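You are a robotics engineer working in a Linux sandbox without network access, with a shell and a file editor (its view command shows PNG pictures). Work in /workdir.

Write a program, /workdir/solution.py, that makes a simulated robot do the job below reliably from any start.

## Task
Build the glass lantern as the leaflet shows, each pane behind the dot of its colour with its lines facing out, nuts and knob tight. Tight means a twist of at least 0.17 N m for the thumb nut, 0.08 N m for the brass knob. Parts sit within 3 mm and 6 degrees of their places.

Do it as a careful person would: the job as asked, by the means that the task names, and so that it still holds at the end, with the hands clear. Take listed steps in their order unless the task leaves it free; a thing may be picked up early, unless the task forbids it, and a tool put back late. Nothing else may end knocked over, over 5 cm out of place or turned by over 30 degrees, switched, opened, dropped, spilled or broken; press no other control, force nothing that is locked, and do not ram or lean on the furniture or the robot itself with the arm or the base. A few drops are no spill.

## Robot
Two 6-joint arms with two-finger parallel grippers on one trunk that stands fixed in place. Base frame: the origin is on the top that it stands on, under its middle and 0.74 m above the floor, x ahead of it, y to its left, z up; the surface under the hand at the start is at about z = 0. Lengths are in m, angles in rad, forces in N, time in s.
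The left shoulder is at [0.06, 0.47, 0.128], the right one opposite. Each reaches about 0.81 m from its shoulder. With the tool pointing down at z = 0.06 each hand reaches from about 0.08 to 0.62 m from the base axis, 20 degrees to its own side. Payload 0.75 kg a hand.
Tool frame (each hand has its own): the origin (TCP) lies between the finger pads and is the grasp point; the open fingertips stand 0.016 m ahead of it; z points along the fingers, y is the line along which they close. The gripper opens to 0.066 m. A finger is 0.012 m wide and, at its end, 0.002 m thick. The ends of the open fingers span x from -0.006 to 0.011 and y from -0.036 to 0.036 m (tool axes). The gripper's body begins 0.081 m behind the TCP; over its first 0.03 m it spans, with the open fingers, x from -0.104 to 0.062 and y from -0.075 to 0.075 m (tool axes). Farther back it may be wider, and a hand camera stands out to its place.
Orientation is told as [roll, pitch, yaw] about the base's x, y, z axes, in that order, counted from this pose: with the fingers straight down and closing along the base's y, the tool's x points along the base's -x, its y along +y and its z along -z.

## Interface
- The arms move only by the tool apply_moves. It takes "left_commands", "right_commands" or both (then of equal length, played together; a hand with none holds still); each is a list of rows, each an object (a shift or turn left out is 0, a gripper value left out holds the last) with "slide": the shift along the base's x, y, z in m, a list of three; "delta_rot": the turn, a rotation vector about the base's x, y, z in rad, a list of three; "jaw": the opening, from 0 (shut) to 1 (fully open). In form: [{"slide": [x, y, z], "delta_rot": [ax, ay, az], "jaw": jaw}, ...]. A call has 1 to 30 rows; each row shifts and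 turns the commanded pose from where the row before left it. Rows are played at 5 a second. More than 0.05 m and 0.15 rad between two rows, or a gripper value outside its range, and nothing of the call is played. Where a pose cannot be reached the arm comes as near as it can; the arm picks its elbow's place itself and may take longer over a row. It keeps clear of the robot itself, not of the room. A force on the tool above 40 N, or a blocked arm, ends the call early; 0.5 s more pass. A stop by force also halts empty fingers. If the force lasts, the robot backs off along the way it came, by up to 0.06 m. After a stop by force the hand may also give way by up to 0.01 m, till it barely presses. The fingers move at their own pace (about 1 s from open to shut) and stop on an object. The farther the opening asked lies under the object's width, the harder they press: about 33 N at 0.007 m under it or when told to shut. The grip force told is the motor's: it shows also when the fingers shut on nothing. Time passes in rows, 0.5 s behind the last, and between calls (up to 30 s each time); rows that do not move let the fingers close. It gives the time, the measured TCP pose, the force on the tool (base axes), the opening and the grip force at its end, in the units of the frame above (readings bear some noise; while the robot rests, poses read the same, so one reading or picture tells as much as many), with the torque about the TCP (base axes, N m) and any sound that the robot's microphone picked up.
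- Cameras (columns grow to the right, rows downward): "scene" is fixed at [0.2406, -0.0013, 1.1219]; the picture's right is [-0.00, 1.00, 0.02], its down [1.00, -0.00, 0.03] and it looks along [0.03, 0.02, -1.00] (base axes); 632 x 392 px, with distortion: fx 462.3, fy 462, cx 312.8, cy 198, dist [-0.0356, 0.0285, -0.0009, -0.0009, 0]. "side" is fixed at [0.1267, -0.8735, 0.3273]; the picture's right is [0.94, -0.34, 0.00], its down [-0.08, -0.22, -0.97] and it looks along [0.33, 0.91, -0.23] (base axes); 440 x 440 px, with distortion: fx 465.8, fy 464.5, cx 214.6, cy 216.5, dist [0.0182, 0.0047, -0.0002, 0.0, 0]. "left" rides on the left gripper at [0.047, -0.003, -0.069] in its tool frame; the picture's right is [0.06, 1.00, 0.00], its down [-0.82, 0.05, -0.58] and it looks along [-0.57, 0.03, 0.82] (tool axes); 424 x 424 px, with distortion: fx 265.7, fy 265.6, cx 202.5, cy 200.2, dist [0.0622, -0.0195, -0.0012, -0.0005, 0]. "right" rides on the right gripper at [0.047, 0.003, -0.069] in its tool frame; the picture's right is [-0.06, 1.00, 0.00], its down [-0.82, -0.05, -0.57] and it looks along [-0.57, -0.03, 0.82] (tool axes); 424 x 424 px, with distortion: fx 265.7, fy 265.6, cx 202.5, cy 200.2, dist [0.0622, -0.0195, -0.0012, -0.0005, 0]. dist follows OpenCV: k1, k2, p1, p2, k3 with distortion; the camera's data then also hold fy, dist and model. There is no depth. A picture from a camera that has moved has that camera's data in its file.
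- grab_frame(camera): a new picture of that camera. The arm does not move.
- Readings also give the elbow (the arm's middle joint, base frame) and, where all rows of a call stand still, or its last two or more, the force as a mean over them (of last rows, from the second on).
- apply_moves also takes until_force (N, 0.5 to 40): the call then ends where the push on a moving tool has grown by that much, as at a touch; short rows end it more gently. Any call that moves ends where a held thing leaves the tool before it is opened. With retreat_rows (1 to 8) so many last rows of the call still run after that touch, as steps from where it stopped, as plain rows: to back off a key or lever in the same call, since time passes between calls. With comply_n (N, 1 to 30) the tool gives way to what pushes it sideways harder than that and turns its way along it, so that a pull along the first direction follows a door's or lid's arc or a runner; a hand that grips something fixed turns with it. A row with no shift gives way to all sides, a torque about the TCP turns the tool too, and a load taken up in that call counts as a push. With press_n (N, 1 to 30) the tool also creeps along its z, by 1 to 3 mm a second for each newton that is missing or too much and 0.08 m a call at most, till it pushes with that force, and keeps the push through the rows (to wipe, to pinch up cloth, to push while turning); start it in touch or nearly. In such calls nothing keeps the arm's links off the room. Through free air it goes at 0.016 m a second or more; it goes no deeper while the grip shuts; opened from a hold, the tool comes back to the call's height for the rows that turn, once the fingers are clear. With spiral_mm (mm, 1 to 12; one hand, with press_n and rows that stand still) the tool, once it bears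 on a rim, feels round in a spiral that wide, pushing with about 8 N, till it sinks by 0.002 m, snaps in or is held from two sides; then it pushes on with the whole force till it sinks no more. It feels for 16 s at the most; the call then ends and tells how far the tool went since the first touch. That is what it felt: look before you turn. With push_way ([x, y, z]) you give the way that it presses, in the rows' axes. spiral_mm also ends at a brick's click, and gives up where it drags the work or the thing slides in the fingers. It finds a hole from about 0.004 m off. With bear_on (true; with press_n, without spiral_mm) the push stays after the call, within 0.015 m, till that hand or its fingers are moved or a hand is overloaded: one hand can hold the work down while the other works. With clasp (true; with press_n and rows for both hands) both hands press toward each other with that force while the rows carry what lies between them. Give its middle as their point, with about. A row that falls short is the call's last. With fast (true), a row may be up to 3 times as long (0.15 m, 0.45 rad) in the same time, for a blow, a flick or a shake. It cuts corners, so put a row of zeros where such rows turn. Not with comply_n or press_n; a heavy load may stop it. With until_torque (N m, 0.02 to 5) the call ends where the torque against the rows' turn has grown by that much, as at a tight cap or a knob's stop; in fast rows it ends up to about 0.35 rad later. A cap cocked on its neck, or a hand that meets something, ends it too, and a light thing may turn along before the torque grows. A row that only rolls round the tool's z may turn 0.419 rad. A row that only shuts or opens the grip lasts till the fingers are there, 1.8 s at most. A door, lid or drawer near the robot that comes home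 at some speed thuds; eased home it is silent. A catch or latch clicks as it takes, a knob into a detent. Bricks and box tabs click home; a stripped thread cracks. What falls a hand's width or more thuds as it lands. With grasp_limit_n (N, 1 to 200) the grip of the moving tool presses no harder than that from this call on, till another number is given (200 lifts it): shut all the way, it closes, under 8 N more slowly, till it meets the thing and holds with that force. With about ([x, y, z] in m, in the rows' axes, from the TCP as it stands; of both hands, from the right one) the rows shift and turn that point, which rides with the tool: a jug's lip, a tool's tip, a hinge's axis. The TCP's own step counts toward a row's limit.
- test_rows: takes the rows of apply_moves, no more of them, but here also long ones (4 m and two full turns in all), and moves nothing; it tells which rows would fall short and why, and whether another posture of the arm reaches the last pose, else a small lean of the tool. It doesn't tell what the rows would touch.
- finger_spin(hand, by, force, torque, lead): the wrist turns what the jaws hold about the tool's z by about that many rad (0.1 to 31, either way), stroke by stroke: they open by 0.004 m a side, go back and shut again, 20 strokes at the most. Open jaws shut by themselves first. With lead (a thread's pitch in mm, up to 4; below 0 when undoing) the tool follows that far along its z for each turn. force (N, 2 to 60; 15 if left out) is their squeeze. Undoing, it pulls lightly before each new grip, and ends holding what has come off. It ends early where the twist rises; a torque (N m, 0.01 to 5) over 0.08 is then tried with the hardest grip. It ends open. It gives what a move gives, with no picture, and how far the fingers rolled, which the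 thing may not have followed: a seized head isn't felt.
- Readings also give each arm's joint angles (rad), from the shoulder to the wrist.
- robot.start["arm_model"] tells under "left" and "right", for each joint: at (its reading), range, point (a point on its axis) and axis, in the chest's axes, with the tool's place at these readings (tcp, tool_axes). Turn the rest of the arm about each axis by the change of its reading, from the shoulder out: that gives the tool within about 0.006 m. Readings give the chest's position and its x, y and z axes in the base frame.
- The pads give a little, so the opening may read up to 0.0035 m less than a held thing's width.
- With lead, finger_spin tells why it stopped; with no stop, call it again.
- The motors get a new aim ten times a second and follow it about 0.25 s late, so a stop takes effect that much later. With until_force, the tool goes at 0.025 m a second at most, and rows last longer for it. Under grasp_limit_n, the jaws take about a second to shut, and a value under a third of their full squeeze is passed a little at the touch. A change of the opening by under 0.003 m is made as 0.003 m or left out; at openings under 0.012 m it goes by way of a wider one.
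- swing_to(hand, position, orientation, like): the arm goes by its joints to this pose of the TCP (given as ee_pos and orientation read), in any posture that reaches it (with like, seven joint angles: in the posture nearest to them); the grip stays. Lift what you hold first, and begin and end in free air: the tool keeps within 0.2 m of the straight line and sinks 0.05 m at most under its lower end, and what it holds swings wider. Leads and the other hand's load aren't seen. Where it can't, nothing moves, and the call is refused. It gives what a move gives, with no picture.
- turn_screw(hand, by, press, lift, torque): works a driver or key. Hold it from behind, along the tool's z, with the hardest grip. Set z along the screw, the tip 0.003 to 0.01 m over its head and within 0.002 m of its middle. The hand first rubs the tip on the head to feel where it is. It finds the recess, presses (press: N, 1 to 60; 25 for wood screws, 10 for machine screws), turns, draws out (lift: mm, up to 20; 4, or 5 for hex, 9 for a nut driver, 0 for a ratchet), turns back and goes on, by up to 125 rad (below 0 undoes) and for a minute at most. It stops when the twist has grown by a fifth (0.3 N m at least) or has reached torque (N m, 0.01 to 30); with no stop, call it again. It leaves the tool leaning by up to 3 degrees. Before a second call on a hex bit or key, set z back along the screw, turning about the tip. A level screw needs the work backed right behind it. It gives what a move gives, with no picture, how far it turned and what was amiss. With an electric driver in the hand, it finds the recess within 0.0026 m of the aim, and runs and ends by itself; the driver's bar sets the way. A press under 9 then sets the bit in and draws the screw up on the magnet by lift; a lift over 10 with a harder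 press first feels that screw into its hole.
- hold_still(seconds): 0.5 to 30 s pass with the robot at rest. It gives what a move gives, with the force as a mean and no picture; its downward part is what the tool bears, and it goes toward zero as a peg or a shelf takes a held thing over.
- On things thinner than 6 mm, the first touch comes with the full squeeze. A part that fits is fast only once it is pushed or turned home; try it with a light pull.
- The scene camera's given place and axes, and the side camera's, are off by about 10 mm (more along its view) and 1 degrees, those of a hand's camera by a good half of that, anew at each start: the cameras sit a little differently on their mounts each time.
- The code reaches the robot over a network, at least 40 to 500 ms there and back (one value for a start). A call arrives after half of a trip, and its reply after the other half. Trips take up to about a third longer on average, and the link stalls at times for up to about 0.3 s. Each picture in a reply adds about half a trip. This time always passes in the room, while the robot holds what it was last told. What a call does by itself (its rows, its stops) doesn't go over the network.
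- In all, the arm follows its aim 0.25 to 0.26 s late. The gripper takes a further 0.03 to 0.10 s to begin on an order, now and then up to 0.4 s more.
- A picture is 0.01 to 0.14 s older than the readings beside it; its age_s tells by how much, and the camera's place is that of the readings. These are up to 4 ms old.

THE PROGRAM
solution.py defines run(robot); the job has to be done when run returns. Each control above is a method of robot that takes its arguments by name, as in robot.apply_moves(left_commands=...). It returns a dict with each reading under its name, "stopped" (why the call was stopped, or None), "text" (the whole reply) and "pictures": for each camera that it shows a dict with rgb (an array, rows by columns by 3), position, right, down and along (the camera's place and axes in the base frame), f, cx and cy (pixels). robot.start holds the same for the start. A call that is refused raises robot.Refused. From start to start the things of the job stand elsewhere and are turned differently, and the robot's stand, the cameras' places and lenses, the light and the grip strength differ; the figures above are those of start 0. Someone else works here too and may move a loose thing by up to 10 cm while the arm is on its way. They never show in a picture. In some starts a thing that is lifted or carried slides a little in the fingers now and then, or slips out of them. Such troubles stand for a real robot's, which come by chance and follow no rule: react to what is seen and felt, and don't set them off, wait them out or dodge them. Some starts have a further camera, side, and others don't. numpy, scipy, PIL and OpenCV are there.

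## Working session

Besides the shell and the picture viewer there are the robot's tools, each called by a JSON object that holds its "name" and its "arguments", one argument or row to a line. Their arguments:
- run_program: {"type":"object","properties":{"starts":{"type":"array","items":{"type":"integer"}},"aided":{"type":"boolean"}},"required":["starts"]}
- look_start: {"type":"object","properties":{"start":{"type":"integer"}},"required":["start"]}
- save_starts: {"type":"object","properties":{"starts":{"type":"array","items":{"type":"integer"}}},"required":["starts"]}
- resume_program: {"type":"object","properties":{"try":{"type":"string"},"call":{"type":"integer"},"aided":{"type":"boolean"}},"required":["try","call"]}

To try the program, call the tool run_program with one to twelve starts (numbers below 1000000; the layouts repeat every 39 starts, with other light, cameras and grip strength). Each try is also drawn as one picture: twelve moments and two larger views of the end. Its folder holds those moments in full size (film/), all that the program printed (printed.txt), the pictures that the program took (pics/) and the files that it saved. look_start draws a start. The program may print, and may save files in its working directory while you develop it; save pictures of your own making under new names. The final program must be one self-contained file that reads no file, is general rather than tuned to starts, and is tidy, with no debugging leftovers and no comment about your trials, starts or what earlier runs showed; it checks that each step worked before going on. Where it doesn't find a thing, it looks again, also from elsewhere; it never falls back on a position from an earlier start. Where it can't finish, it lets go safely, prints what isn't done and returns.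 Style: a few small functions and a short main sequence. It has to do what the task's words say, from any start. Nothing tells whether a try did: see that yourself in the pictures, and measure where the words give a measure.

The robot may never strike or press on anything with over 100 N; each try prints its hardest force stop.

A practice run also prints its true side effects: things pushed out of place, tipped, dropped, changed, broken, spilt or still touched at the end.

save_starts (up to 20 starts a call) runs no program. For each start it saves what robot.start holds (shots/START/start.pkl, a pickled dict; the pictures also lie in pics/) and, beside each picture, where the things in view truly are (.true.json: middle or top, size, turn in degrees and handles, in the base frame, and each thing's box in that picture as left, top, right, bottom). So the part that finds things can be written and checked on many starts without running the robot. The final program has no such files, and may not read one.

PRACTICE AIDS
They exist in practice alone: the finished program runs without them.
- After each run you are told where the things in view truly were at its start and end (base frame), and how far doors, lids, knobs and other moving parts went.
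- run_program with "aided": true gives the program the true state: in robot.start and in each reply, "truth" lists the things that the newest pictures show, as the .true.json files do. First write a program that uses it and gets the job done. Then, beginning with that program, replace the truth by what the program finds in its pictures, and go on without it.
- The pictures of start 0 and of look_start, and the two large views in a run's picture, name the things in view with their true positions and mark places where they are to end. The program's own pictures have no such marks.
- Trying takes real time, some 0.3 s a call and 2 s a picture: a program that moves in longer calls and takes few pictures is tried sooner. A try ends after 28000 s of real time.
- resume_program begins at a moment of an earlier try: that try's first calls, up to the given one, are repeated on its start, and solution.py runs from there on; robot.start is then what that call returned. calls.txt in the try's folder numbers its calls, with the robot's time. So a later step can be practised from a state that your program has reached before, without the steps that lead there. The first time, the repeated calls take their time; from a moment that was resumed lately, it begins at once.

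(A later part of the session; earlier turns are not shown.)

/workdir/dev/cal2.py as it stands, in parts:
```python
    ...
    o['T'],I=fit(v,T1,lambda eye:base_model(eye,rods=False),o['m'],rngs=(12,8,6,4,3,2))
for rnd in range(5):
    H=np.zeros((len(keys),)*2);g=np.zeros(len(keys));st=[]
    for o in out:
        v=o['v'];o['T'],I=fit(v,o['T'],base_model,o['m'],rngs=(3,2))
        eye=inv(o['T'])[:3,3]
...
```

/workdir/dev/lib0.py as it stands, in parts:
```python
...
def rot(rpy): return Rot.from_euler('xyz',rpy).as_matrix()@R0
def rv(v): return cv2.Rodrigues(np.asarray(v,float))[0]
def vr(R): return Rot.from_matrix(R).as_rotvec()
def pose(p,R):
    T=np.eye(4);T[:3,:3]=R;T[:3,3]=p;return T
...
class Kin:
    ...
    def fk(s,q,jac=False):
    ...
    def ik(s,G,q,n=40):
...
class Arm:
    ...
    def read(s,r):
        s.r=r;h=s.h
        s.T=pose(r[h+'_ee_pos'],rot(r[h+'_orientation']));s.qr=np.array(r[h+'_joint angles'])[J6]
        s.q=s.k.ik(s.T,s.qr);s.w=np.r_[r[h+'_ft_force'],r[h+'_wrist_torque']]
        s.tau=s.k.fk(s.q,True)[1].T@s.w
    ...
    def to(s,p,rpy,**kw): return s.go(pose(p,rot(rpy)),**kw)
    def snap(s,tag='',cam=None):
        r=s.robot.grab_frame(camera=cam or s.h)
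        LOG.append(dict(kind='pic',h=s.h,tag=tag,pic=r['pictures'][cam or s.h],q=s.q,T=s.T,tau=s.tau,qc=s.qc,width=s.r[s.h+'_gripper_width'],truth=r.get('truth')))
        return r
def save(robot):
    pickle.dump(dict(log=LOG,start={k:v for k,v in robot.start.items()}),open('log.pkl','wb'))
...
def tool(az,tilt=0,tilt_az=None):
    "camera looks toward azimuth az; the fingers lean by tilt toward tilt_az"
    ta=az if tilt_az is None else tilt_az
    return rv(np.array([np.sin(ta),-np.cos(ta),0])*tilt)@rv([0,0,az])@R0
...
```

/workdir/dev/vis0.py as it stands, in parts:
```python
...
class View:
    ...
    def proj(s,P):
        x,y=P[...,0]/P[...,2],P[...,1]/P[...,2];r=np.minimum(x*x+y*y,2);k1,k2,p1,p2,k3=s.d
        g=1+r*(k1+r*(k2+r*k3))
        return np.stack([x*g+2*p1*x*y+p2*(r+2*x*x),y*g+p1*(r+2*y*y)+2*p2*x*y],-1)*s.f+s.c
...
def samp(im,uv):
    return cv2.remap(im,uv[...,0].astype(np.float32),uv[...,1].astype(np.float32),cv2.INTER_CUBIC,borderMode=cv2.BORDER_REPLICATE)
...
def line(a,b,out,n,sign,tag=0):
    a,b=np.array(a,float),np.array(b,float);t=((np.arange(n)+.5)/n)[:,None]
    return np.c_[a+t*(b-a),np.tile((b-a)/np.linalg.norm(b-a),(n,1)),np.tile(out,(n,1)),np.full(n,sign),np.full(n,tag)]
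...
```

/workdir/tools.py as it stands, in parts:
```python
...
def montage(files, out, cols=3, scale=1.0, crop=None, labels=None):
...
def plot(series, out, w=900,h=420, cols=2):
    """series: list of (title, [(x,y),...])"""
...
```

View /workdir/tmp/m1.png

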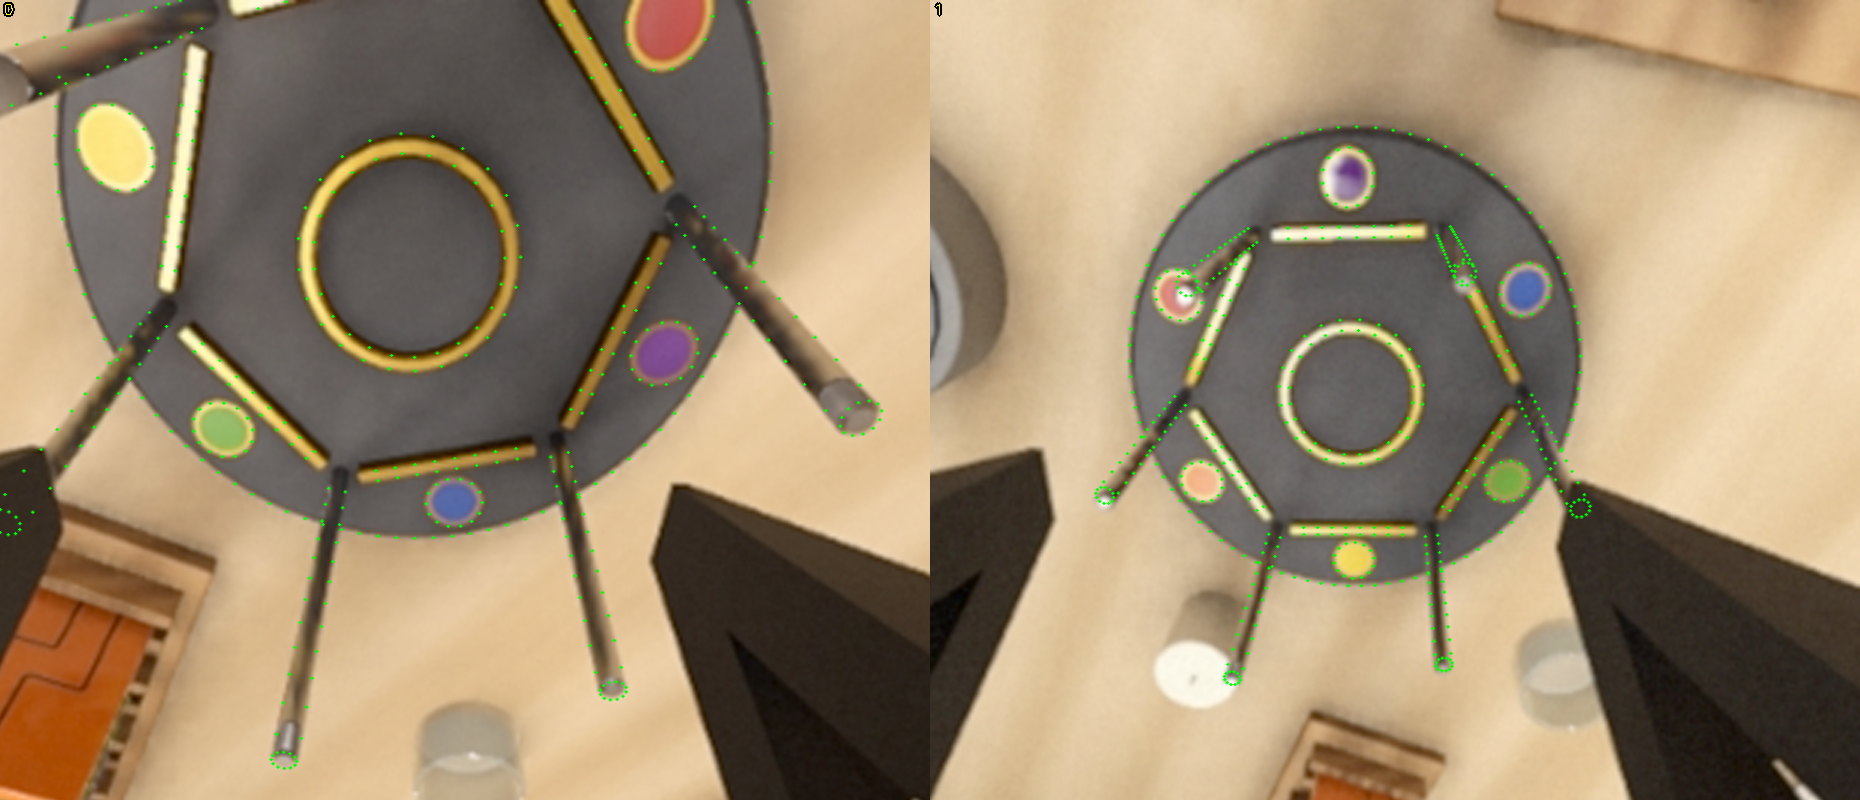

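```bash
cd /workdir; sed -i 's/^DIM.update.*/DIM.update(h=.020,ch=.002,rd=.080,dr=.0096,rail=.0624,rh=.004,rod=.072,zl=.143,zs=.132,rr=.0028,tR=.0285)/; s/for rnd in range(5)/for rnd in range(8)/; s/rngs=(3,2))/rngs=(4,3,2))/' dev/cal2.py; time python3 -m dev.cal2
```

```text
{'h': 18.68, 'ch': 2.97, 'rd': 79.49, 'dr': 9.57, 'rail': 61.97, 'rw': 1.85, 'rh': 4.39, 'tR': 28.35, 'tr': 2.04, 'rod': 71.62, 'rr': 2.75, 'zl': 141.39, 'zs': 130.37, 'R': 95.0}
{'h': 18.24, 'ch': 3.36, 'rd': 79.31, 'dr': 9.57, 'rail': 61.83, 'rw': 1.86, 'rh': 4.49, 'tR': 28.3, 'tr': 2.06, 'rod': 71.49, 'rr': 2.75, 'zl': 140.65, 'zs': 129.36, 'R': 95.0}
{'h': 18.18, 'ch': 3.45, 'rd': 79.28, 'dr': 9.58, 'rail': 61.8, 'rw': 1.86, 'rh': 4.49, 'tR': 28.28, 'tr': 2.07, 'rod': 71.46, 'rr': 2.75, 'zl': 140.37, 'zs': 128.98, 'R': 95.0}
{'h': 18.19, 'ch': 3.46, 'rd': 79.29, 'dr': 9.58, 'rail': 61.81, 'rw': 1.86, 'rh': 4.48, 'tR': 28.28, 'tr': 2.09, 'rod': 71.45, 'rr': 2.75, 'zl': 140.18, 'zs': 128.82, 'R': 95.0}
{'h': 18.21, 'ch': 3.45, 'rd': 79.29, 'dr': 9.58, 'rail': 61.81, 'rw': 1.86, 'rh': 4.47, 'tR': 28.28, 'tr': 2.1, 'rod': 71.45, 'rr': 2.76, 'zl': 139.91, 'zs': 128.74, 'R': 95.0}
{'h': 18.21, 'ch': 3.44, 'rd': 79.29, 'dr': 9.58, 'rail': 61.81, 'rw': 1.86, 'rh': 4.48, 'tR': 28.28, 'tr': 2.11, 'rod': 71.45, 'rr': 2.77, 'zl': 139.45, 'zs': 128.67, 'R': 95.0}
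{'h': 18.18, 'ch': 3.43, 'rd': 79.3, 'dr': 9.58, 'rail': 61.81, 'rw': 1.85, 'rh': 4.47, 'tR': 28.28, 'tr': 2.12, 'rod': 71.44, 'rr': 2.77, 'zl': 139.09, 'zs': 128.62, 'R': 95.0}
{'h': 18.2, 'ch': 3.42, 'rd': 79.3, 'dr': 9.58, 'rail': 61.82, 'rw': 1.85, 'rh': 4.47, 'tR': 28.29, 'tr': 2.13, 'rod': 71.44, 'rr': 2.78, 'zl': 138.96, 'zs': 128.64, 'R': 95.0}
0 8443 8608 [-0.1689 -0.078  -0.0042  0.0648  0.1355]
1 10609 10886 [-0.2248 -0.1046  0.0407  0.4457  0.9961]
2 12338 12631 [-0.2142 -0.1137 -0.013   0.0916  0.2049]
3 6206 6336 [-0.6507 -0.2026  0.2574  0.878   1.5226]
4 17662 17893 [-0.4988 -0.1937  0.0683  0.4205  0.9163]
5 4076 4141 [-0.7409 -0.4144 -0.1056  0.1891  0.9393]
6 3982 4056 [-0.7355 -0.2688  0.058   0.4642  1.3373]
7 2619 2620 [-0.1499 -0.0752 -0.0039  0.0569  0.1117]
[0.6439 0.6472 0.6552 0.6582 0.6641 0.6704 0.6731 0.6742 0.6744 0.6755 0.676  0.6816 0.6824 0.6873 0.6887 0.6894 0.69   0.6904 0.6929 0.6936]
real	1m3.023s
user	1m0.993s
sys	0m0.645s
```

```bash
cd /workdir; cat > dev/cal3.py <<'EOF'
from dev.vis0 import *
from scipy.optimize import least_squares
out=pickle.load(open('tmp/cal2.pkl','rb'))
def grav(k,q):
    T,J=k.fk(q,True);A=J[3:].T
    # joint points
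    Tt=np.eye(4);P=[]
    for a,p,d in zip(k.ax,k.pt,q-k.at):
        P.append(Tt[:3,:3]@p+Tt[:3,3]);R=rv(a*d);Tt=Tt@pose(p-R@p,R)
    ms=[(1,.8,.3*P[1]+.7*P[2]),(2,.33,.5*P[2]+.5*P[3]),(3,.41,.4*P[3]+.6*P[4]),(4,.12,.5*P[4]+.5*P[5]),(5,.6,tr(T,np.array([-.01,0,-.09])))]
    return np.array([sum(np.cross(c-P[j],[0,0,-9.81*m])@A[j] for i,m,c in ms if i>=j) for j in range(6)])
for st in (0,5,6):
    G=pickle.load(open(f'runs/007_start{st}/log.pkl','rb'))
    for h in('left','right'):
        k=Kin(G['start']['arm_model'][h])
        O=[o for o in out if o['st']==st and o['e']['h']==h]
        B=O[0]['B'];Q=[];Tm=[];X=[];Gv=[];Dr=[]
        mv=[e for e in G['log'] if e['kind']=='move' and e['h']==h]
        for o in O:
            v=View(o['e']['pic']);X.append(inv(o['e']['T'])@v.T)
        X0=ex(np.median([lg(x) for x in X],0))
        for o in O:
            v=View(o['e']['pic']);q=k.ik(v.T@inv(X0),o['e']['q']);Q.append(q);T=o['T'].copy();T[:3,3]*=.995;Tm.append(T@pose([0,0,-.002],np.eye(3)));Gv.append(grav(k,q))
            i=[j for j,m in enumerate(mv) if np.allclose(m['q'],o['e']['q'])][0];Dr.append(np.tanh((mv[i]['q']-mv[i-1]['q'])/.03))
        def res(x,mode):
            R=[]
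            for q,T,g,d in zip(Q,Tm,Gv,Dr):
                qq=q+x[:6]+('g' in mode)*x[6:12]*g+('b' in mode)*x[12:18]*d+('s' in mode)*x[30:36]*(q-Q[0])
                E=inv(T)@inv(k.fk(qq)@X0@ex(x[18:24]))@B@ex(x[24:30])
                E=pose([0,0,-.13],np.eye(3))@E@pose([0,0,.13],np.eye(3))
                R.append(lg(E)*[1e3,1e3,1e3,300,300,300])
            pri=np.r_[x[:6]/.05,x[6:12]/.02,x[12:18]/.02,x[18:21]/.005,x[21:24]/.012,x[24:27]/.001,x[27:29]/.0001,x[29]/.008,x[30:]/.03]*.5
            return np.r_[np.ravel(R),pri]
        for mode in('','g','gb','gbs'):
            s=least_squares(res,np.zeros(36),args=(mode,),loss='soft_l1',x_scale=.01)
            r=s.fun[:6*len(Q)].reshape(-1,6);x=s.x
            print(st,h,'%-4s'%mode,'rms mm,deg',(r.std(0)*[1,1,1,.19,.19,.19]).round(2))
            if mode in('g','gbs'):print('     off',(x[:6]*1e3).round(),'sag',(x[6:12]*1e3).round(1),'bl',(x[12:18]*1e3).round(1),'cam',(x[18:24]*1e3).round(1),'sc',(x[30:]*1e3).round())
EOF
time python3 -m dev.cal3
```

```text
0 left      rms mm,deg [0.23 0.31 0.43 0.05 0.04 0.05]
0 left g    rms mm,deg [0.27 0.33 0.36 0.04 0.04 0.04]
     off [ 17. -10.  36. -12. -43. -41.] sag [-0.   0.  -6.   4.9  6.1  9.2] bl [-0.  0. -0. -0. -0. -0.] cam [ 4.4 -3.6 10.  -3.7  7.   6.3] sc [0. 0. 0. 0. 0. 0.]
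0 left gb   rms mm,deg [0.26 0.3  0.32 0.04 0.04 0.04]
0 left gbs  rms mm,deg [0.13 0.19 0.22 0.03 0.04 0.05]
     off [ 17.  -5.  23. -12. -49. -40.] sag [ 0.  -0.9 -0.  -6.2 -1.2  4.3] bl [-0.2 -0.2 -0.2 -0.4 -0.1 -0.5] cam [ 4.3 -2.7  7.8 -3.   6.9  6.2] sc [ -6.  -4. -12.  -7.  -8.  -0.]
0 right      rms mm,deg [0.31 0.23 0.33 0.03 0.05 0.04]
0 right g    rms mm,deg [0.3  0.24 0.32 0.02 0.04 0.04]
     off [ 12.  -3.  20. -17. -27. -30.] sag [-0.  -0.3 -3.5  2.6  3.3  3. ] bl [ 0. -0.  0.  0.  0.  0.] cam [ 0.9  0.2  5.5 14.1  7.8  2.9] sc [0. 0. 0. 0. 0. 0.]
0 right gb   rms mm,deg [0.28 0.23 0.28 0.03 0.03 0.04]
0 right gbs  rms mm,deg [0.11 0.17 0.13 0.03 0.04 0.04]
     off [ 12.  10.  11. -17. -34. -30.] sag [ 0.  -2.5  2.5 -1.1 -2.7 -0.6] bl [-0.1 -0.5 -0.5 -0.1 -0.4 -0.2] cam [ 0.9  1.   3.8 14.6  7.9  2.9] sc [ -5.   4. -10.  -2.  -6.  -0.]
5 left      rms mm,deg [0.32 0.32 0.4  0.09 0.09 0.04]
5 left g    rms mm,deg [0.31 0.32 0.36 0.09 0.09 0.04]
     off [-14.  -2.  21.  38.  -7. -36.] sag [ 0.  -0.4 -5.1 -2.1  5.6  5.1] bl [-0.  0. -0. -0. -0.  0.] cam [ 5.1  0.1 -4.9  7.4 -9.  -5.2] sc [0. 0. 0. 0. 0. 0.]
5 left gb   rms mm,deg [0.32 0.29 0.33 0.08 0.09 0.04]
5 left gbs  rms mm,deg [0.27 0.24 0.21 0.08 0.08 0.04]
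     off [-13.   0.   7.  39. -14. -35.] sag [ 0.  -0.9  1.6 -2.8 -6.   6.2] bl [-0.1 -0.5 -0.7  0.1 -0.4 -0.5] cam [ 4.9  1.  -6.8  7.6 -8.8 -5.1] sc [-8. -3. -8. -3. -7. -1.]
5 right      rms mm,deg [0.22 0.28 0.39 0.07 0.04 0.04]
5 right g    rms mm,deg [0.22 0.28 0.37 0.07 0.04 0.03]
     off [ 26.   7.   4. -44. -34. -66.] sag [-0.  -0.3 -1.7  2.5  2.1 11.1] bl [ 0. -0. -0.  0.  0. -0.] cam [ 1.1  2.8 -4.9 -2.1 -0.6 -4.8] sc [0. 0. 0. 0. 0. 0.]
5 right gb   rms mm,deg [0.21 0.24 0.34 0.07 0.04 0.03]
5 right gbs  rms mm,deg [0.19 0.16 0.14 0.06 0.03 0.03]
     off [ 26.   9.  -0. -44. -36. -65.] sag [-0.  -0.7  0.7  0.9 -1.4  2.8] bl [-0.2 -0.2 -0.2 -0.4 -0.1 -0.1] cam [ 1.1  3.3 -6.3 -1.8 -0.5 -4.7] sc [ -4.  -7. -11.   2.  -7.   0.]
6 left      rms mm,deg [0.35 0.49 0.54 0.04 0.06 0.05]
6 left g    rms mm,deg [0.33 0.52 0.53 0.04 0.06 0.05]
     off [-15.  -8.  29.  56. -28.  54.] sag [-0.  -0.2 -6.7  4.9  6.4  0.1] bl [-0.  0. -0. -0.  0.  0.] cam [ 7.7  3.9 -3.1 -3.1  2.3 -3.9] sc [0. 0. 0. 0. 0. 0.]
6 left gb   rms mm,deg [0.32 0.52 0.51 0.04 0.06 0.04]
6 left gbs  rms mm,deg [0.27 0.35 0.51 0.04 0.05 0.05]
     off [-15.  -5.   4.  56. -33.  54.] sag [-0.  -1.2  3.2 -8.  -2.5  7.6] bl [-0.1 -0.2  0.  -0.1  0.3 -0. ] cam [ 7.7  4.4 -4.6 -2.1  2.3 -3.9] sc [ -3.  -4. -15.  -9. -13.  -0.]
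6 right      rms mm,deg [0.26 0.15 0.3  0.05 0.05 0.05]
6 right g    rms mm,deg [0.24 0.19 0.21 0.04 0.04 0.05]
     off [ -6.  10.   2.  -4.  36. -22.] sag [-0.  -0.7 -2.8  4.5  7.2  1.3] bl [ 0.  0.  0. -0.  0.  0.] cam [ 0.3 -5.3 17.9 11.2  2.7  0.3] sc [0. 0. 0. 0. 0. 0.]
6 right gb   rms mm,deg [0.23 0.18 0.21 0.04 0.04 0.05]
6 right gbs  rms mm,deg [0.18 0.16 0.14 0.03 0.04 0.06]
     off [ -6.  20.  -4.  -4.  29. -24.] sag [-0.  -1.4 -0.4  6.6  2.5  6.3] bl [-0.  -0.1  0.   0.1 -0.1  0. ] cam [ 0.3 -3.7 14.5 11.5  2.8  0.2] sc [-14.  -6.  -7.   1.  -3.  -1.]
real	1m15.342s
user	1m13.507s
sys	0m0.187s
```

```bash
cd /workdir; cat > dev/cal4.py <<'EOF'
from dev.vis0 import *
from scipy.optimize import least_squares
src=open('dev/cal3.py').read();exec(src[src.index('out=pickle'):src.index('for st in')])
def fkv(k,Q):
    T=np.tile(np.eye(4),(len(Q),1,1))
    for j in range(6):
        R=Rot.from_rotvec(np.outer(Q[:,j]-k.at[j],k.ax[j])).as_matrix();S=np.tile(np.eye(4),(len(Q),1,1));S[:,:3,:3]=R;S[:,:3,3]=k.pt[j]-R@k.pt[j];T=T@S
    return T@k.T
for st in (0,5,6):
    G=pickle.load(open(f'runs/007_start{st}/log.pkl','rb'))
    print(st,G['start']['chest position'],G['start']['chest axes'],np.array(G['start']['arm_model']['left']['point'])[1],np.array(G['start']['arm_model']['right']['point'])[1])
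    for h in('left','right'):
        k=Kin(G['start']['arm_model'][h])
        O=[o for o in out if o['st']==st and o['e']['h']==h and o['q']>.66]
        B=O[0]['B'];V=[View(o['e']['pic']) for o in O]
        X=np.array([lg(inv(o['e']['T'])@v.T) for o,v in zip(O,V)]);X0=ex(np.median(X,0))
        if st==0:print('X0',lg(X0),'sd',X.std(0),'start',lg(inv(pose(G['start'][h+'_ee_pos'],rot(G['start'][h+'_orientation'])))@View(G['start']['pictures'][h]).T))
        Q=np.array([k.ik(v.T@inv(X0),o['e']['q']) for o,v in zip(O,V)]);Gv=np.array([grav(k,q) for q in Q])
        Tm=np.array([o['T'] for o in O])
        def res(x,mode):
            T=Tm.copy();T[:,:3,3]*=1+x[24];T=T@pose([0,0,x[25]],np.eye(3))
            E=inv(T)@inv(fkv(k,Q+x[:6]+('g' in mode)*x[6:12]*Gv)@X0@ex(x[12:18]))@B@ex(x[18:24])
            E=pose([0,0,-.13],np.eye(3))@E@pose([0,0,.13],np.eye(3))
            R=np.c_[E[:,:3,3]*1e3,Rot.from_matrix(E[:,:3,:3]).as_rotvec()*200]
            pri=np.r_[x[:6]/.04,x[6:12]/.01,x[12:15]/.005,x[15:18]/.012,x[18:20]/.0004,x[20]/1e-4,x[21:23]/.0001,x[23]/.008,x[24]/.1,x[25]/.005]*.2
            return np.r_[R.ravel(),pri]
        for mode in('','g'):
            s=least_squares(res,np.zeros(26),args=(mode,),loss='soft_l1',f_scale=.3,x_scale=.01)
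            r=s.fun[:6*len(Q)].reshape(-1,6);x=s.x
            print(st,h[0],'%-1s'%mode,(r.std(0)*[1,1,1,.29,.29,.29]).round(2),'scale %.4f dz %.1f'%(1+x[24],x[25]*1e3),'off',(x[:6]*1e3).round(),'sag',(x[7:11]*1e3).round(1),'cam',(x[12:18]*1e3).round(1),'B',(x[[18,19,23]]*1e3).round(1))
EOF
time python3 -m dev.cal4
```

```text
0 [0.0001, 0.0001, 0.128] [[1.0, 0.0004, 0.0], [-0.0004, 1.0, 0.0], [0.0, 0.0, 1.0]] [0.06 0.47 0.  ] [ 0.06 -0.47  0.  ]
X0 [ 0.0466 -0.0018 -0.0673 -0.4891 -0.4627  1.4597] sd [0.001  0.0005 0.0002 0.0016 0.0009 0.0005] start [ 0.0457 -0.0026 -0.0673 -0.4882 -0.4621  1.4591]
0 l   [0.1  0.16 0.23 0.06 0.04 0.04] scale 1.0080 dz 0.0 off [ 19.  -5.  10. -12. -44. -39.] sag [-0. -0.  0. -0.] cam [ 4.5 -2.6  6.2 -3.5  6.2  7. ] B [ -2.1  -0.6 -19.3]
0 l g [0.1  0.16 0.22 0.04 0.04 0.04] scale 1.0085 dz 0.9 off [ 18. -12.  20. -12. -45. -40.] sag [ 0.5 -1.6  7.6  6.3] cam [ 4.5 -3.2  7.1 -3.7  6.2  7. ] B [ -1.2  -0.5 -19.3]
X0 [ 0.047   0.0031 -0.068  -0.4681 -0.4973  1.5754] sd [0.0004 0.0002 0.0002 0.0011 0.0015 0.001 ] start [ 0.0475  0.0031 -0.068  -0.4679 -0.4984  1.5752]
0 r   [0.1  0.14 0.14 0.03 0.05 0.04] scale 1.0092 dz -1.4 off [ 12.  -3.   7. -17. -27. -29.] sag [-0. -0. -0. -0.] cam [ 0.9  1.5  1.2 14.4  8.4  2.2] B [ 0.4 -0.1 -1.4]
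0 r g [0.1  0.14 0.14 0.03 0.05 0.04] scale 1.0093 dz -0.7 off [ 12.  -4.   9. -17. -27. -29.] sag [ 0.1 -0.5  2.7  4.4] cam [ 0.9  1.1  1.7 14.1  8.4  2.2] B [ 0.5 -0.1 -1.4]
5 [0.0, -0.0001, 0.1281] [[1.0, 0.0, 0.0], [0.0, 1.0, 0.0], [0.0, 0.0, 1.0]] [0.06 0.47 0.  ] [ 0.06 -0.47  0.  ]
5 l   [0.22 0.19 0.2  0.09 0.09 0.04] scale 1.0086 dz -1.3 off [-13.  -4.   3.  39.  -6. -35.] sag [ 0.  0.  0. -0.] cam [ 5.1  1.3 -9.1  7.3 -9.5 -4.2] B [-0.2  0.7 -5. ]
5 l g [0.22 0.2  0.2  0.08 0.09 0.04] scale 1.0088 dz -0.4 off [-13.  -4.  -1.  39.  -7. -35.] sag [0.1 0.9 1.1 3.8] cam [ 5.1  0.9 -8.5  7.2 -9.6 -4.2] B [-0.3  0.8 -5.1]
5 r   [0.11 0.12 0.13 0.07 0.04 0.04] scale 1.0097 dz -1.0 off [ 27.   4.  -0. -45. -34. -65.] sag [-0.  0. -0.  0.] cam [ 1.1  3.9 -9.1 -2.  -0.  -5.4] B [-0.   0.1 12.1]
5 r g [0.11 0.12 0.14 0.06 0.04 0.04] scale 1.0102 dz -0.7 off [ 27.   4.  -6. -44. -33. -65.] sag [0.  1.4 2.3 2.1] cam [ 1.1  3.7 -8.8 -2.1 -0.  -5.5] B [-0.1 -0.  12.3]
6 [-0.0001, 0.0001, 0.1282] [[1.0, 0.0004, 0.0], [-0.0004, 1.0, 0.0], [0.0, 0.0, 1.0]] [0.06 0.47 0.  ] [ 0.06 -0.47  0.  ]
6 l   [0.25 0.27 0.44 0.05 0.06 0.04] scale 1.0101 dz -0.2 off [-14.  -4.   1.  55. -28.  54.] sag [-0.  0.  0. -0.] cam [ 7.8  5.3 -8.  -2.8  2.5 -4.7] B [2.7 2.1 3.8]
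6 l g [0.27 0.25 0.45 0.04 0.06 0.04] scale 1.0118 dz 0.7 off [-14.  -8.  -7.  55. -28.  53.] sag [0.4 2.2 5.9 4.3] cam [ 7.9  4.8 -7.5 -3.   2.5 -4.7] B [2.5 2.1 3.6]
6 r   [0.16 0.13 0.18 0.05 0.05 0.05] scale 1.0075 dz -1.1 off [ -8.   2.  -2.  -4.  35. -21.] sag [-0.  0. -0.  0.] cam [ 0.3 -4.3 13.9 11.4  3.  -0.3] B [ 3.6 -0.4 -8.1]
6 r g [0.15 0.14 0.15 0.03 0.04 0.05] scale 1.0061 dz 1.9 off [ -6.   8. -11.  -4.  32. -22.] sag [-0.4  1.6  5.8 11.1] cam [ 0.2 -5.5 16.3 11.1  3.1 -0.1] B [ 1.7 -0.4 -6.4]
real	0m4.522s
user	0m4.466s
sys	0m0.244s
```

```bash
cd /workdir
cat > dev/lag.py <<'EOF'
from dev.vis0 import *
from tools import plot
src=open('dev/cal3.py').read();exec(src[src.index('def grav'):src.index('for st in')])
rows=[]
for i,st in enumerate((0,5,6)):
    G=pickle.load(open(f'runs/007_start{st}/log.pkl','rb'))
    for hi,h in enumerate(('left','right')):
        k=Kin(G['start']['arm_model'][h])
        mv=[e for e in G['log'] if e['kind']=='move' and e['h']==h]
        for a,b in zip(mv,mv[1:]):
            P0,P1=a['cmd'],b['cmd'];d=vr(P1[:3,:3]@P0[:3,:3].T)
            Pm=pose(P1[:3,3]-.3*(P1[:3,3]-P0[:3,3]),rv(-.3*d)@P1[:3,:3]);dq=b['qc']-k.ik(Pm,b['qc'])
            sg=np.array([-1,1,1,1,1,-1]) if h=='left' else np.ones(6)
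            rows.append((2*i+hi,dq*sg,(b['qc']-b['q'])*sg,grav(k,b['q'])*sg,b['q']))
S=[]
for j in range(6):
    R=[r for r in rows if abs(r[1][j])>.025]
    s=np.array([np.sign(r[1][j]) for r in R]);y=np.array([r[2][j] for r in R])*1e3;g=np.array([r[3][j] for r in R]);I=np.eye(6)[[r[0] for r in R]]
    A=np.c_[g,s,s*abs(g),I];x=np.linalg.lstsq(A,y,rcond=1e-6)[0]
    print(j,'g,h0,h1',x[:3].round(1),'bias',x[3:].round(),'rms',(y-A@x).std().round(1),'g range',g.min().round(2),g.max().round(2))
    gg=g if j else np.array([r[3][1] for r in R]);y=y-I@x[3:]
    S.append((f'joint {j} lag vs gravity',[(gg[s>0],y[s>0],0),(gg[s<0],y[s<0],0)]))
plot(S,'tmp/p.png',500,330,3)
EOF
python3 -m dev.lag
```

```text
0 g,h0,h1 [0.  1.4 0. ] bias [ -9.   3. -12.   2.  -8.   5.] rms 8.6 g range 0.0 0.0
1 g,h0,h1 [-5.6 19.  -0.1] bias [24. 21. 15. 19. 27. 24.] rms 13.1 g range 0.54 7.9
2 g,h0,h1 [-54.8 -76.   23.8] bias [206. 193. 220. 204. 207. 194.] rms 21.1 g range 3.22 3.79
3 g,h0,h1 [69.3  7.7  1.9] bias [-12.  -5. -13.  -8. -14.  -4.] rms 12.4 g range -0.26 0.21
4 g,h0,h1 [30.9  3.2  6.7] bias [-25. -10. -34. -17. -22. -16.] rms 19.9 g range -0.16 0.31
5 g,h0,h1 [-647.1    0.8   88.8] bias [-12.   1. -16.  -2. -12.   5.] rms 8.5 g range -0.02 0.02
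```

View /workdir/tmp/p.png

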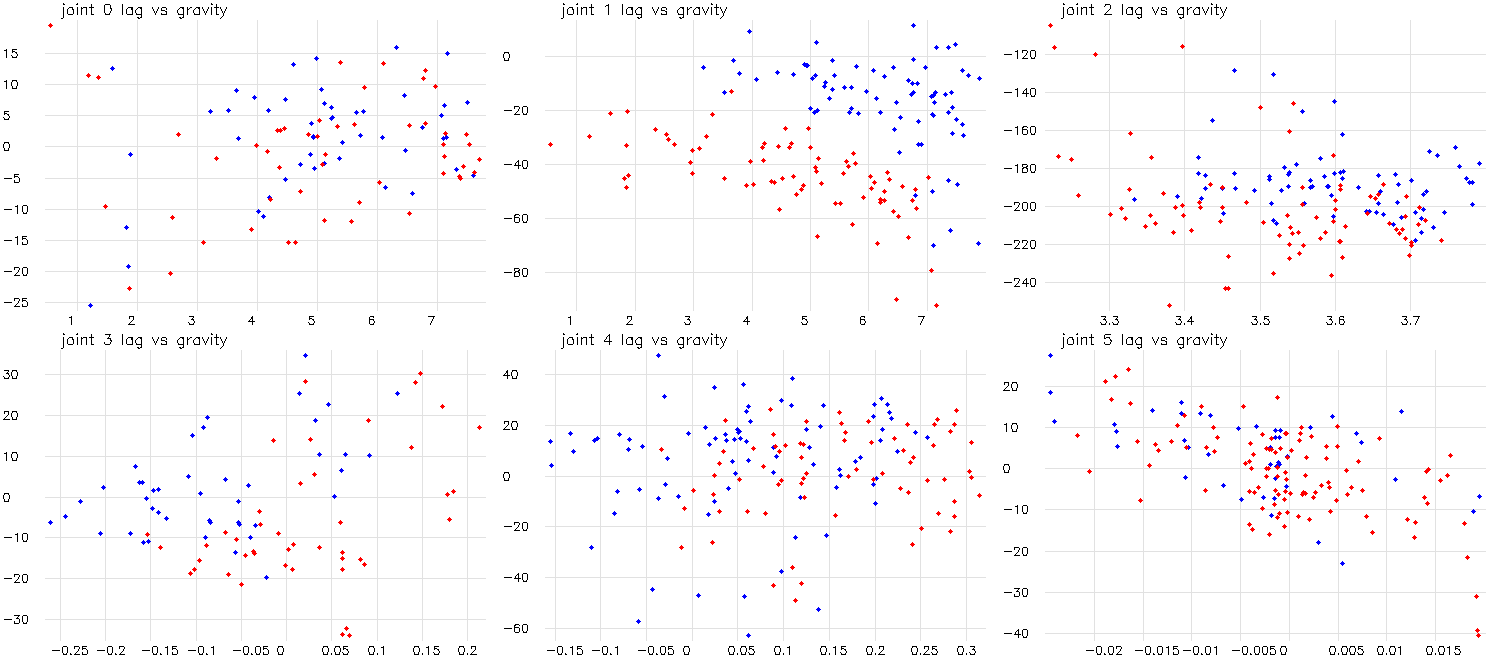

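```bash
cd /workdir; cat > dev/lag.py <<'EOF'
from dev.vis0 import *
from tools import plot
import sys
src=open('dev/cal3.py').read();exec(src[src.index('def grav'):src.index('for st in')])
A=[];Y=[];meta=[]
for i,st in enumerate((0,5,6)):
    G=pickle.load(open(f'runs/007_start{st}/log.pkl','rb'))
    for hi,h in enumerate(('left','right')):
        k=Kin(G['start']['arm_model'][h]);print(G['start'][h+'_ee_pos'],G['start'][h+'_orientation'])
        mv=[e for e in G['log'] if e['kind']=='move' and e['h']==h]
        for a,b in zip(mv,mv[1:]):
            P0,P1=a['cmd'],b['cmd'];d=vr(P1[:3,:3]@P0[:3,:3].T)
            Pm=pose(P1[:3,3]-.3*(P1[:3,3]-P0[:3,3]),rv(-.3*d)@P1[:3,:3]);dq=b['qc']-k.ik(Pm,b['qc'])
            T,J=k.fk(b['qc'],True);Ji=np.linalg.inv(J)@np.block([[np.eye(3),np.zeros((3,3))],[np.zeros((3,3)),T[:3,:3]]])
            g=grav(k,b['q'])
            for j in range(6):
                if abs(dq[j])<.025:continue
                s=np.sign(dq[j]);r=np.zeros(18+36);r[3*j:3*j+3]=g[j],s,s*abs(g[j])*(j==1);r[18+6*(2*i+hi):][:6]=-Ji[j]
                A.append(r);Y.append((b['qc']-b['q'])[j]);meta.append((j,s,g[j] if j else g[1]))
A=np.array(A);Y=np.array(Y)*1e3;meta=np.array(meta)
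x=np.linalg.solve(A.T@A+1e-3*np.eye(54),A.T@Y);print(x[:18].reshape(6,3).round(1));print(x[18:].reshape(6,6).round(1))
S=[]
for j in range(6):
    k=meta[:,0]==j;print(j,(Y-A@x)[k].std());y=(Y-A[:,18:]@x[18:])
    S.append((f'joint {j}',[(meta[k&(meta[:,1]==s),2],y[k&(meta[:,1]==s)],0) for s in(1,-1)]))
plot(S,'tmp/p.png',500,330,3)
EOF
python3 -m dev.lag
```

```text
[0.2889, 0.0213, 0.2169] [0.014, 0.007, -0.002]
[0.3831, -0.321, 0.257] [-0.004, 0.011, 0.002]
[0.2899, 0.0135, 0.2167] [0.014, 0.007, -0.002]
[0.3652, -0.2864, 0.2698] [-0.004, 0.009, 0.004]
[0.3498, 0.0566, 0.2168] [0.014, 0.009, 0.0]
[0.282, -0.2147, 0.3161] [-0.007, 0.005, 0.002]
[[  0.    3.4   0. ]
 [ -3.1   7.9   1.9]
 [ -2.5   9.5   0. ]
 [-13.    3.7   0. ]
 [ -9.3   4.7   0. ]
 [ 42.    4.6   0. ]]
[[ -0.6   1.   11.1  27.  -17.9  -2.8]
 [ -0.7   0.3   4.5  -5.  -16.7   0.1]
 [  1.1  -0.4  10.8  25.4 -11.6  -0.8]
 [ -0.2   0.3   6.8  -4.3 -15.4   1.8]
 [ -0.2   1.2  10.4  22.1 -15.1  -1. ]
 [ -0.9  -1.7   5.4  -9.6 -11.6  -0.3]]
0 3.372052137101156
1 4.606904074739768
2 7.66848100765591
3 3.5901365305349806
4 4.66805959561016
5 4.178250617579901
```

View /workdir/tmp/p.png

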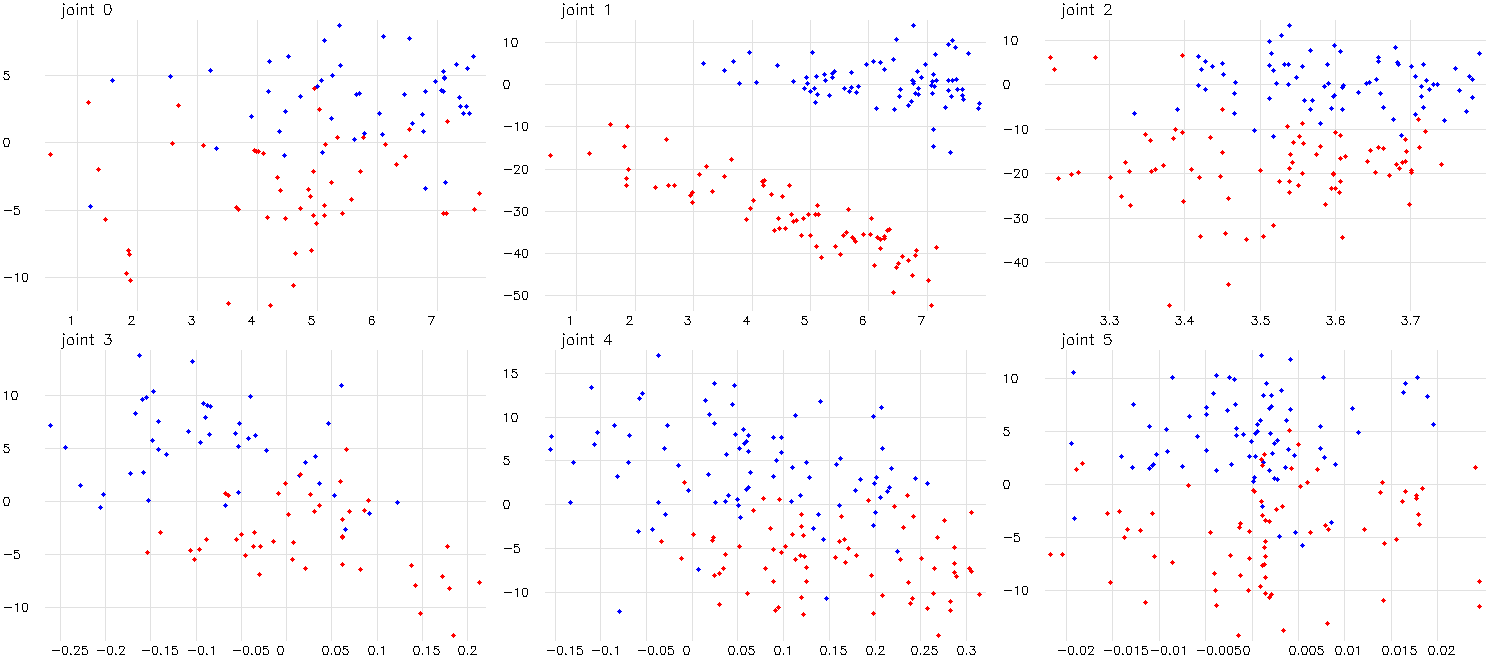

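```bash
cd /workdir
cat > dev/e5.py <<'EOF'
def run(robot):
    L=Arm(robot,'left');R=Arm(robot,'right')
    L.to([0.25,0.55,0.28],[0,0,0])
    a=np.arctan2(0.9132,0.3341)
    p=np.array([0.1267,-0.8735,0])+0.36*np.array([np.cos(a),np.sin(a),0])+[0,0,0.19]
    for az,jaw in((a-np.pi/2,1),(a,1),(a,0.1),(a-np.pi,1)):
        R.go(pose(p,tool(az)),jaw=jaw,extra=5);R.snap('side','side');R.snap('fing')
    # drag the base by a rod
    th=np.array([12,-3,7,-17,-27,-29])*1e-3
    def go(G,**kw):
        T=R.k.fk(R.k.ik(G,R.q+th)-th)
        R.go(T,**kw)
        return T
    def fine(G,n=3):
        T=go(G)
        for i in range(n):
            C=R.cmd.copy();C[:3,3]+=T[:3,3]-R.T[:3,3];C[:3,:3]=T[:3,:3]@R.T[:3,:3].T@C[:3,:3];R.go(C)
    ang=np.radians(80+30+120)
    rod=np.array([0.256,-0.02,0])+0.072*np.array([np.cos(ang),np.sin(ang),0])
    Rt=tool(ang-np.pi)
    go(pose(rod+[0,0,0.2],Rt),jaw=0.5);fine(pose(rod+[0,0,0.18],Rt));R.snap('rod')
    fine(pose(rod+[0,0,0.105],Rt),1);R.snap('rod')
    R.go(R.cmd,jaw=0,extra=3);print(R.r['right_gripper_width'],R.w)
    for i in range(8):
        C=R.cmd.copy();C[0,3]-=0.01;R.go(C,step=0.005);print(R.T[:3,3],R.w)
    R.snap('rod');R.snap('side','side')
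    R.go(R.cmd,jaw=0.4,extra=3);print(R.T[:3,3],R.w)
    C=R.cmd.copy();C[2,3]+=0.1;R.go(C)
    save(robot)
EOF
cat dev/lib0.py dev/e5.py > solution.py
```

```text
(no output)
```

{"name": "run_program", "arguments": {
  "starts": [0]
}}

```text
start 0: the program ran to its end; ended at 58 s after 35 calls; force stops 0; side effects: none; picture: runs/008_start0/film.png
truly, at the start (base frame, m): slate lantern base middle [0.256, -0.02, 0.072], turned 170.0 degrees; grooved post middle [0.31, 0.352, 0.067], turned 8.0 degrees; grooved post middle [0.319, 0.288, 0.067], turned 8.0 degrees; grooved post middle [0.328, 0.224, 0.067], turned 8.0 degrees; grooved post middle [0.369, 0.361, 0.067], turned 8.0 degrees; grooved post middle [0.378, 0.297, 0.067], turned 8.0 degrees; grooved post middle [0.388, 0.232, 0.067], turned 8.0 degrees; red pane middle [0.263, -0.309, 0.062], turned -167.0 degrees; orange pane middle [0.235, -0.192, 0.062], turned -167.0 degrees; yellow pane middle [0.281, -0.386, 0.062], turned -167.0 degrees; green pane middle [0.244, -0.231, 0.062], turned -167.0 degrees; blue pane middle [0.272, -0.348, 0.062], turned -167.0 degrees; purple pane middle [0.254, -0.27, 0.062], turned -167.0 degrees; glass candle cup middle [0.416, -0.177, 0.016], turned -16.0 degrees; votive candle middle [0.399, -0.393, 0.025], turned 49.0 degrees; top ring middle [0.558, 0.368, 0.02], turned -112.0 degrees
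truly, at the end (base frame, m): slate lantern base middle [0.229, -0.023, 0.072], turned 154.0 degrees; grooved post middle [0.31, 0.352, 0.067], turned 8.0 degrees; grooved post middle [0.319, 0.288, 0.067], turned 8.0 degrees; grooved post middle [0.328, 0.224, 0.067], turned 8.0 degrees; grooved post middle [0.369, 0.361, 0.067], turned 8.0 degrees; grooved post middle [0.378, 0.297, 0.067], turned 8.0 degrees; grooved post middle [0.388, 0.232, 0.067], turned 8.0 degrees; red pane middle [0.263, -0.309, 0.062], turned -167.0 degrees; orange pane middle [0.235, -0.192, 0.062], turned -167.0 degrees; yellow pane middle [0.281, -0.386, 0.062], turned -167.0 degrees; green pane middle [0.244, -0.231, 0.062], turned -167.0 degrees; blue pane middle [0.272, -0.348, 0.062], turned -167.0 degrees; purple pane middle [0.254, -0.27, 0.062], turned -167.0 degrees; glass candle cup middle [0.416, -0.177, 0.016], turned -16.0 degrees; votive candle middle [0.399, -0.393, 0.025], turned 49.0 degrees; top ring middle [0.558, 0.368, 0.02], turned -112.0 degrees
0.0057 [-3.4  -6.2   3.9   0.41 -0.09 -0.02]
[ 0.2091 -0.0805  0.1019] [ 8.4   6.9  10.1  -0.26  0.31  0.01]
[ 0.209  -0.0806  0.1018] [16.1  10.4   9.6  -0.14  0.33 -0.06]
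[ 0.1991 -0.0824  0.0994] [15.2   8.6   7.   -0.32  0.18 -0.07]
[ 0.1801 -0.0823  0.0962] [ 7.7   4.3   3.    0.1  -0.02 -0.04]
[ 0.1703 -0.0825  0.0944] [ 7.3   3.9   1.3  -0.11  0.1  -0.09]
[ 0.1605 -0.0819  0.094 ] [ 7.2   4.3   0.    0.12  0.1  -0.1 ]
NOTE ['stopped in row 1 (right hand): the held thing left the tool; the commanded pose is now the measured one'] stopped in row 1 (right hand): the held thing left the tool; the commanded pose is now the measured one
[ 0.1582 -0.0817  0.0937] [ 0.2   0.6   0.7   0.    0.07 -0.02]
[ 0.1562 -0.0827  0.0926] [ 7.5   3.8   1.    0.32  0.18 -0.17]
[ 0.1548 -0.0828  0.0924] [-1.1  -0.6  -1.5   0.19 -0.1  -0.01]
```

```bash
cd /workdir; python3 - <<'EOF'
from tools import *
from dev.vis0 import *
D=pickle.load(open(f'runs/008_start0/log.pkl','rb'))['log']
P=[e for e in D if e['kind']=='pic']
def g(e): return (255*(e['pic']['rgb'][...,::-1]/255.)**0.5).astype(np.uint8)
ims=[]
k=Kin(pickle.load(open('shots/0/start.pkl','rb'))['arm_model']['right']);th=np.array([12,-3,7,-17,-27,-29])*1e-3
for i,e in enumerate([e for e in P if e['tag']=='side'][:4]):
    v=View(e['pic']);T=inv(v.T)@k.fk(e['q']+th)
    # rectify onto the tool plane that faces the camera, 4 px per mm/1.5
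    a,z=np.meshgrid(np.arange(-.115,.115,.0005),np.arange(-.17,.03,.0005))
    Pn=np.stack([a,0*a,z],-1) if i in(0,3) else np.stack([0*a,a,z],-1)
    im=samp(g(e),v.proj(tr(T,Pn)))
    for x in range(-100,101,20):cv2.line(im,(230+2*x,0),(230+2*x,400),(0,255,0) if x==0 else(255,160,0),1) if x%100==0 else cv2.line(im,(230+2*x,385),(230+2*x,400),(255,0,0),1)
    for zz in range(-160,21,20):cv2.line(im,(0,340+2*zz),(460 if zz%80==0 else 15,340+2*zz),(255,160,0),1);cv2.putText(im,str(zz),(16,344+2*zz),0,.35,(0,0,255))
    ims.append(im)
ims+=[e['pic']['rgb'][...,::-1] for e in P if e['tag']=='rod']+[[e for e in P if e['tag']=='fing'][2]['pic']['rgb'][...,::-1]]
montage(ims,'tmp/m1.png',4)
EOF
```

```text
(no output)
```

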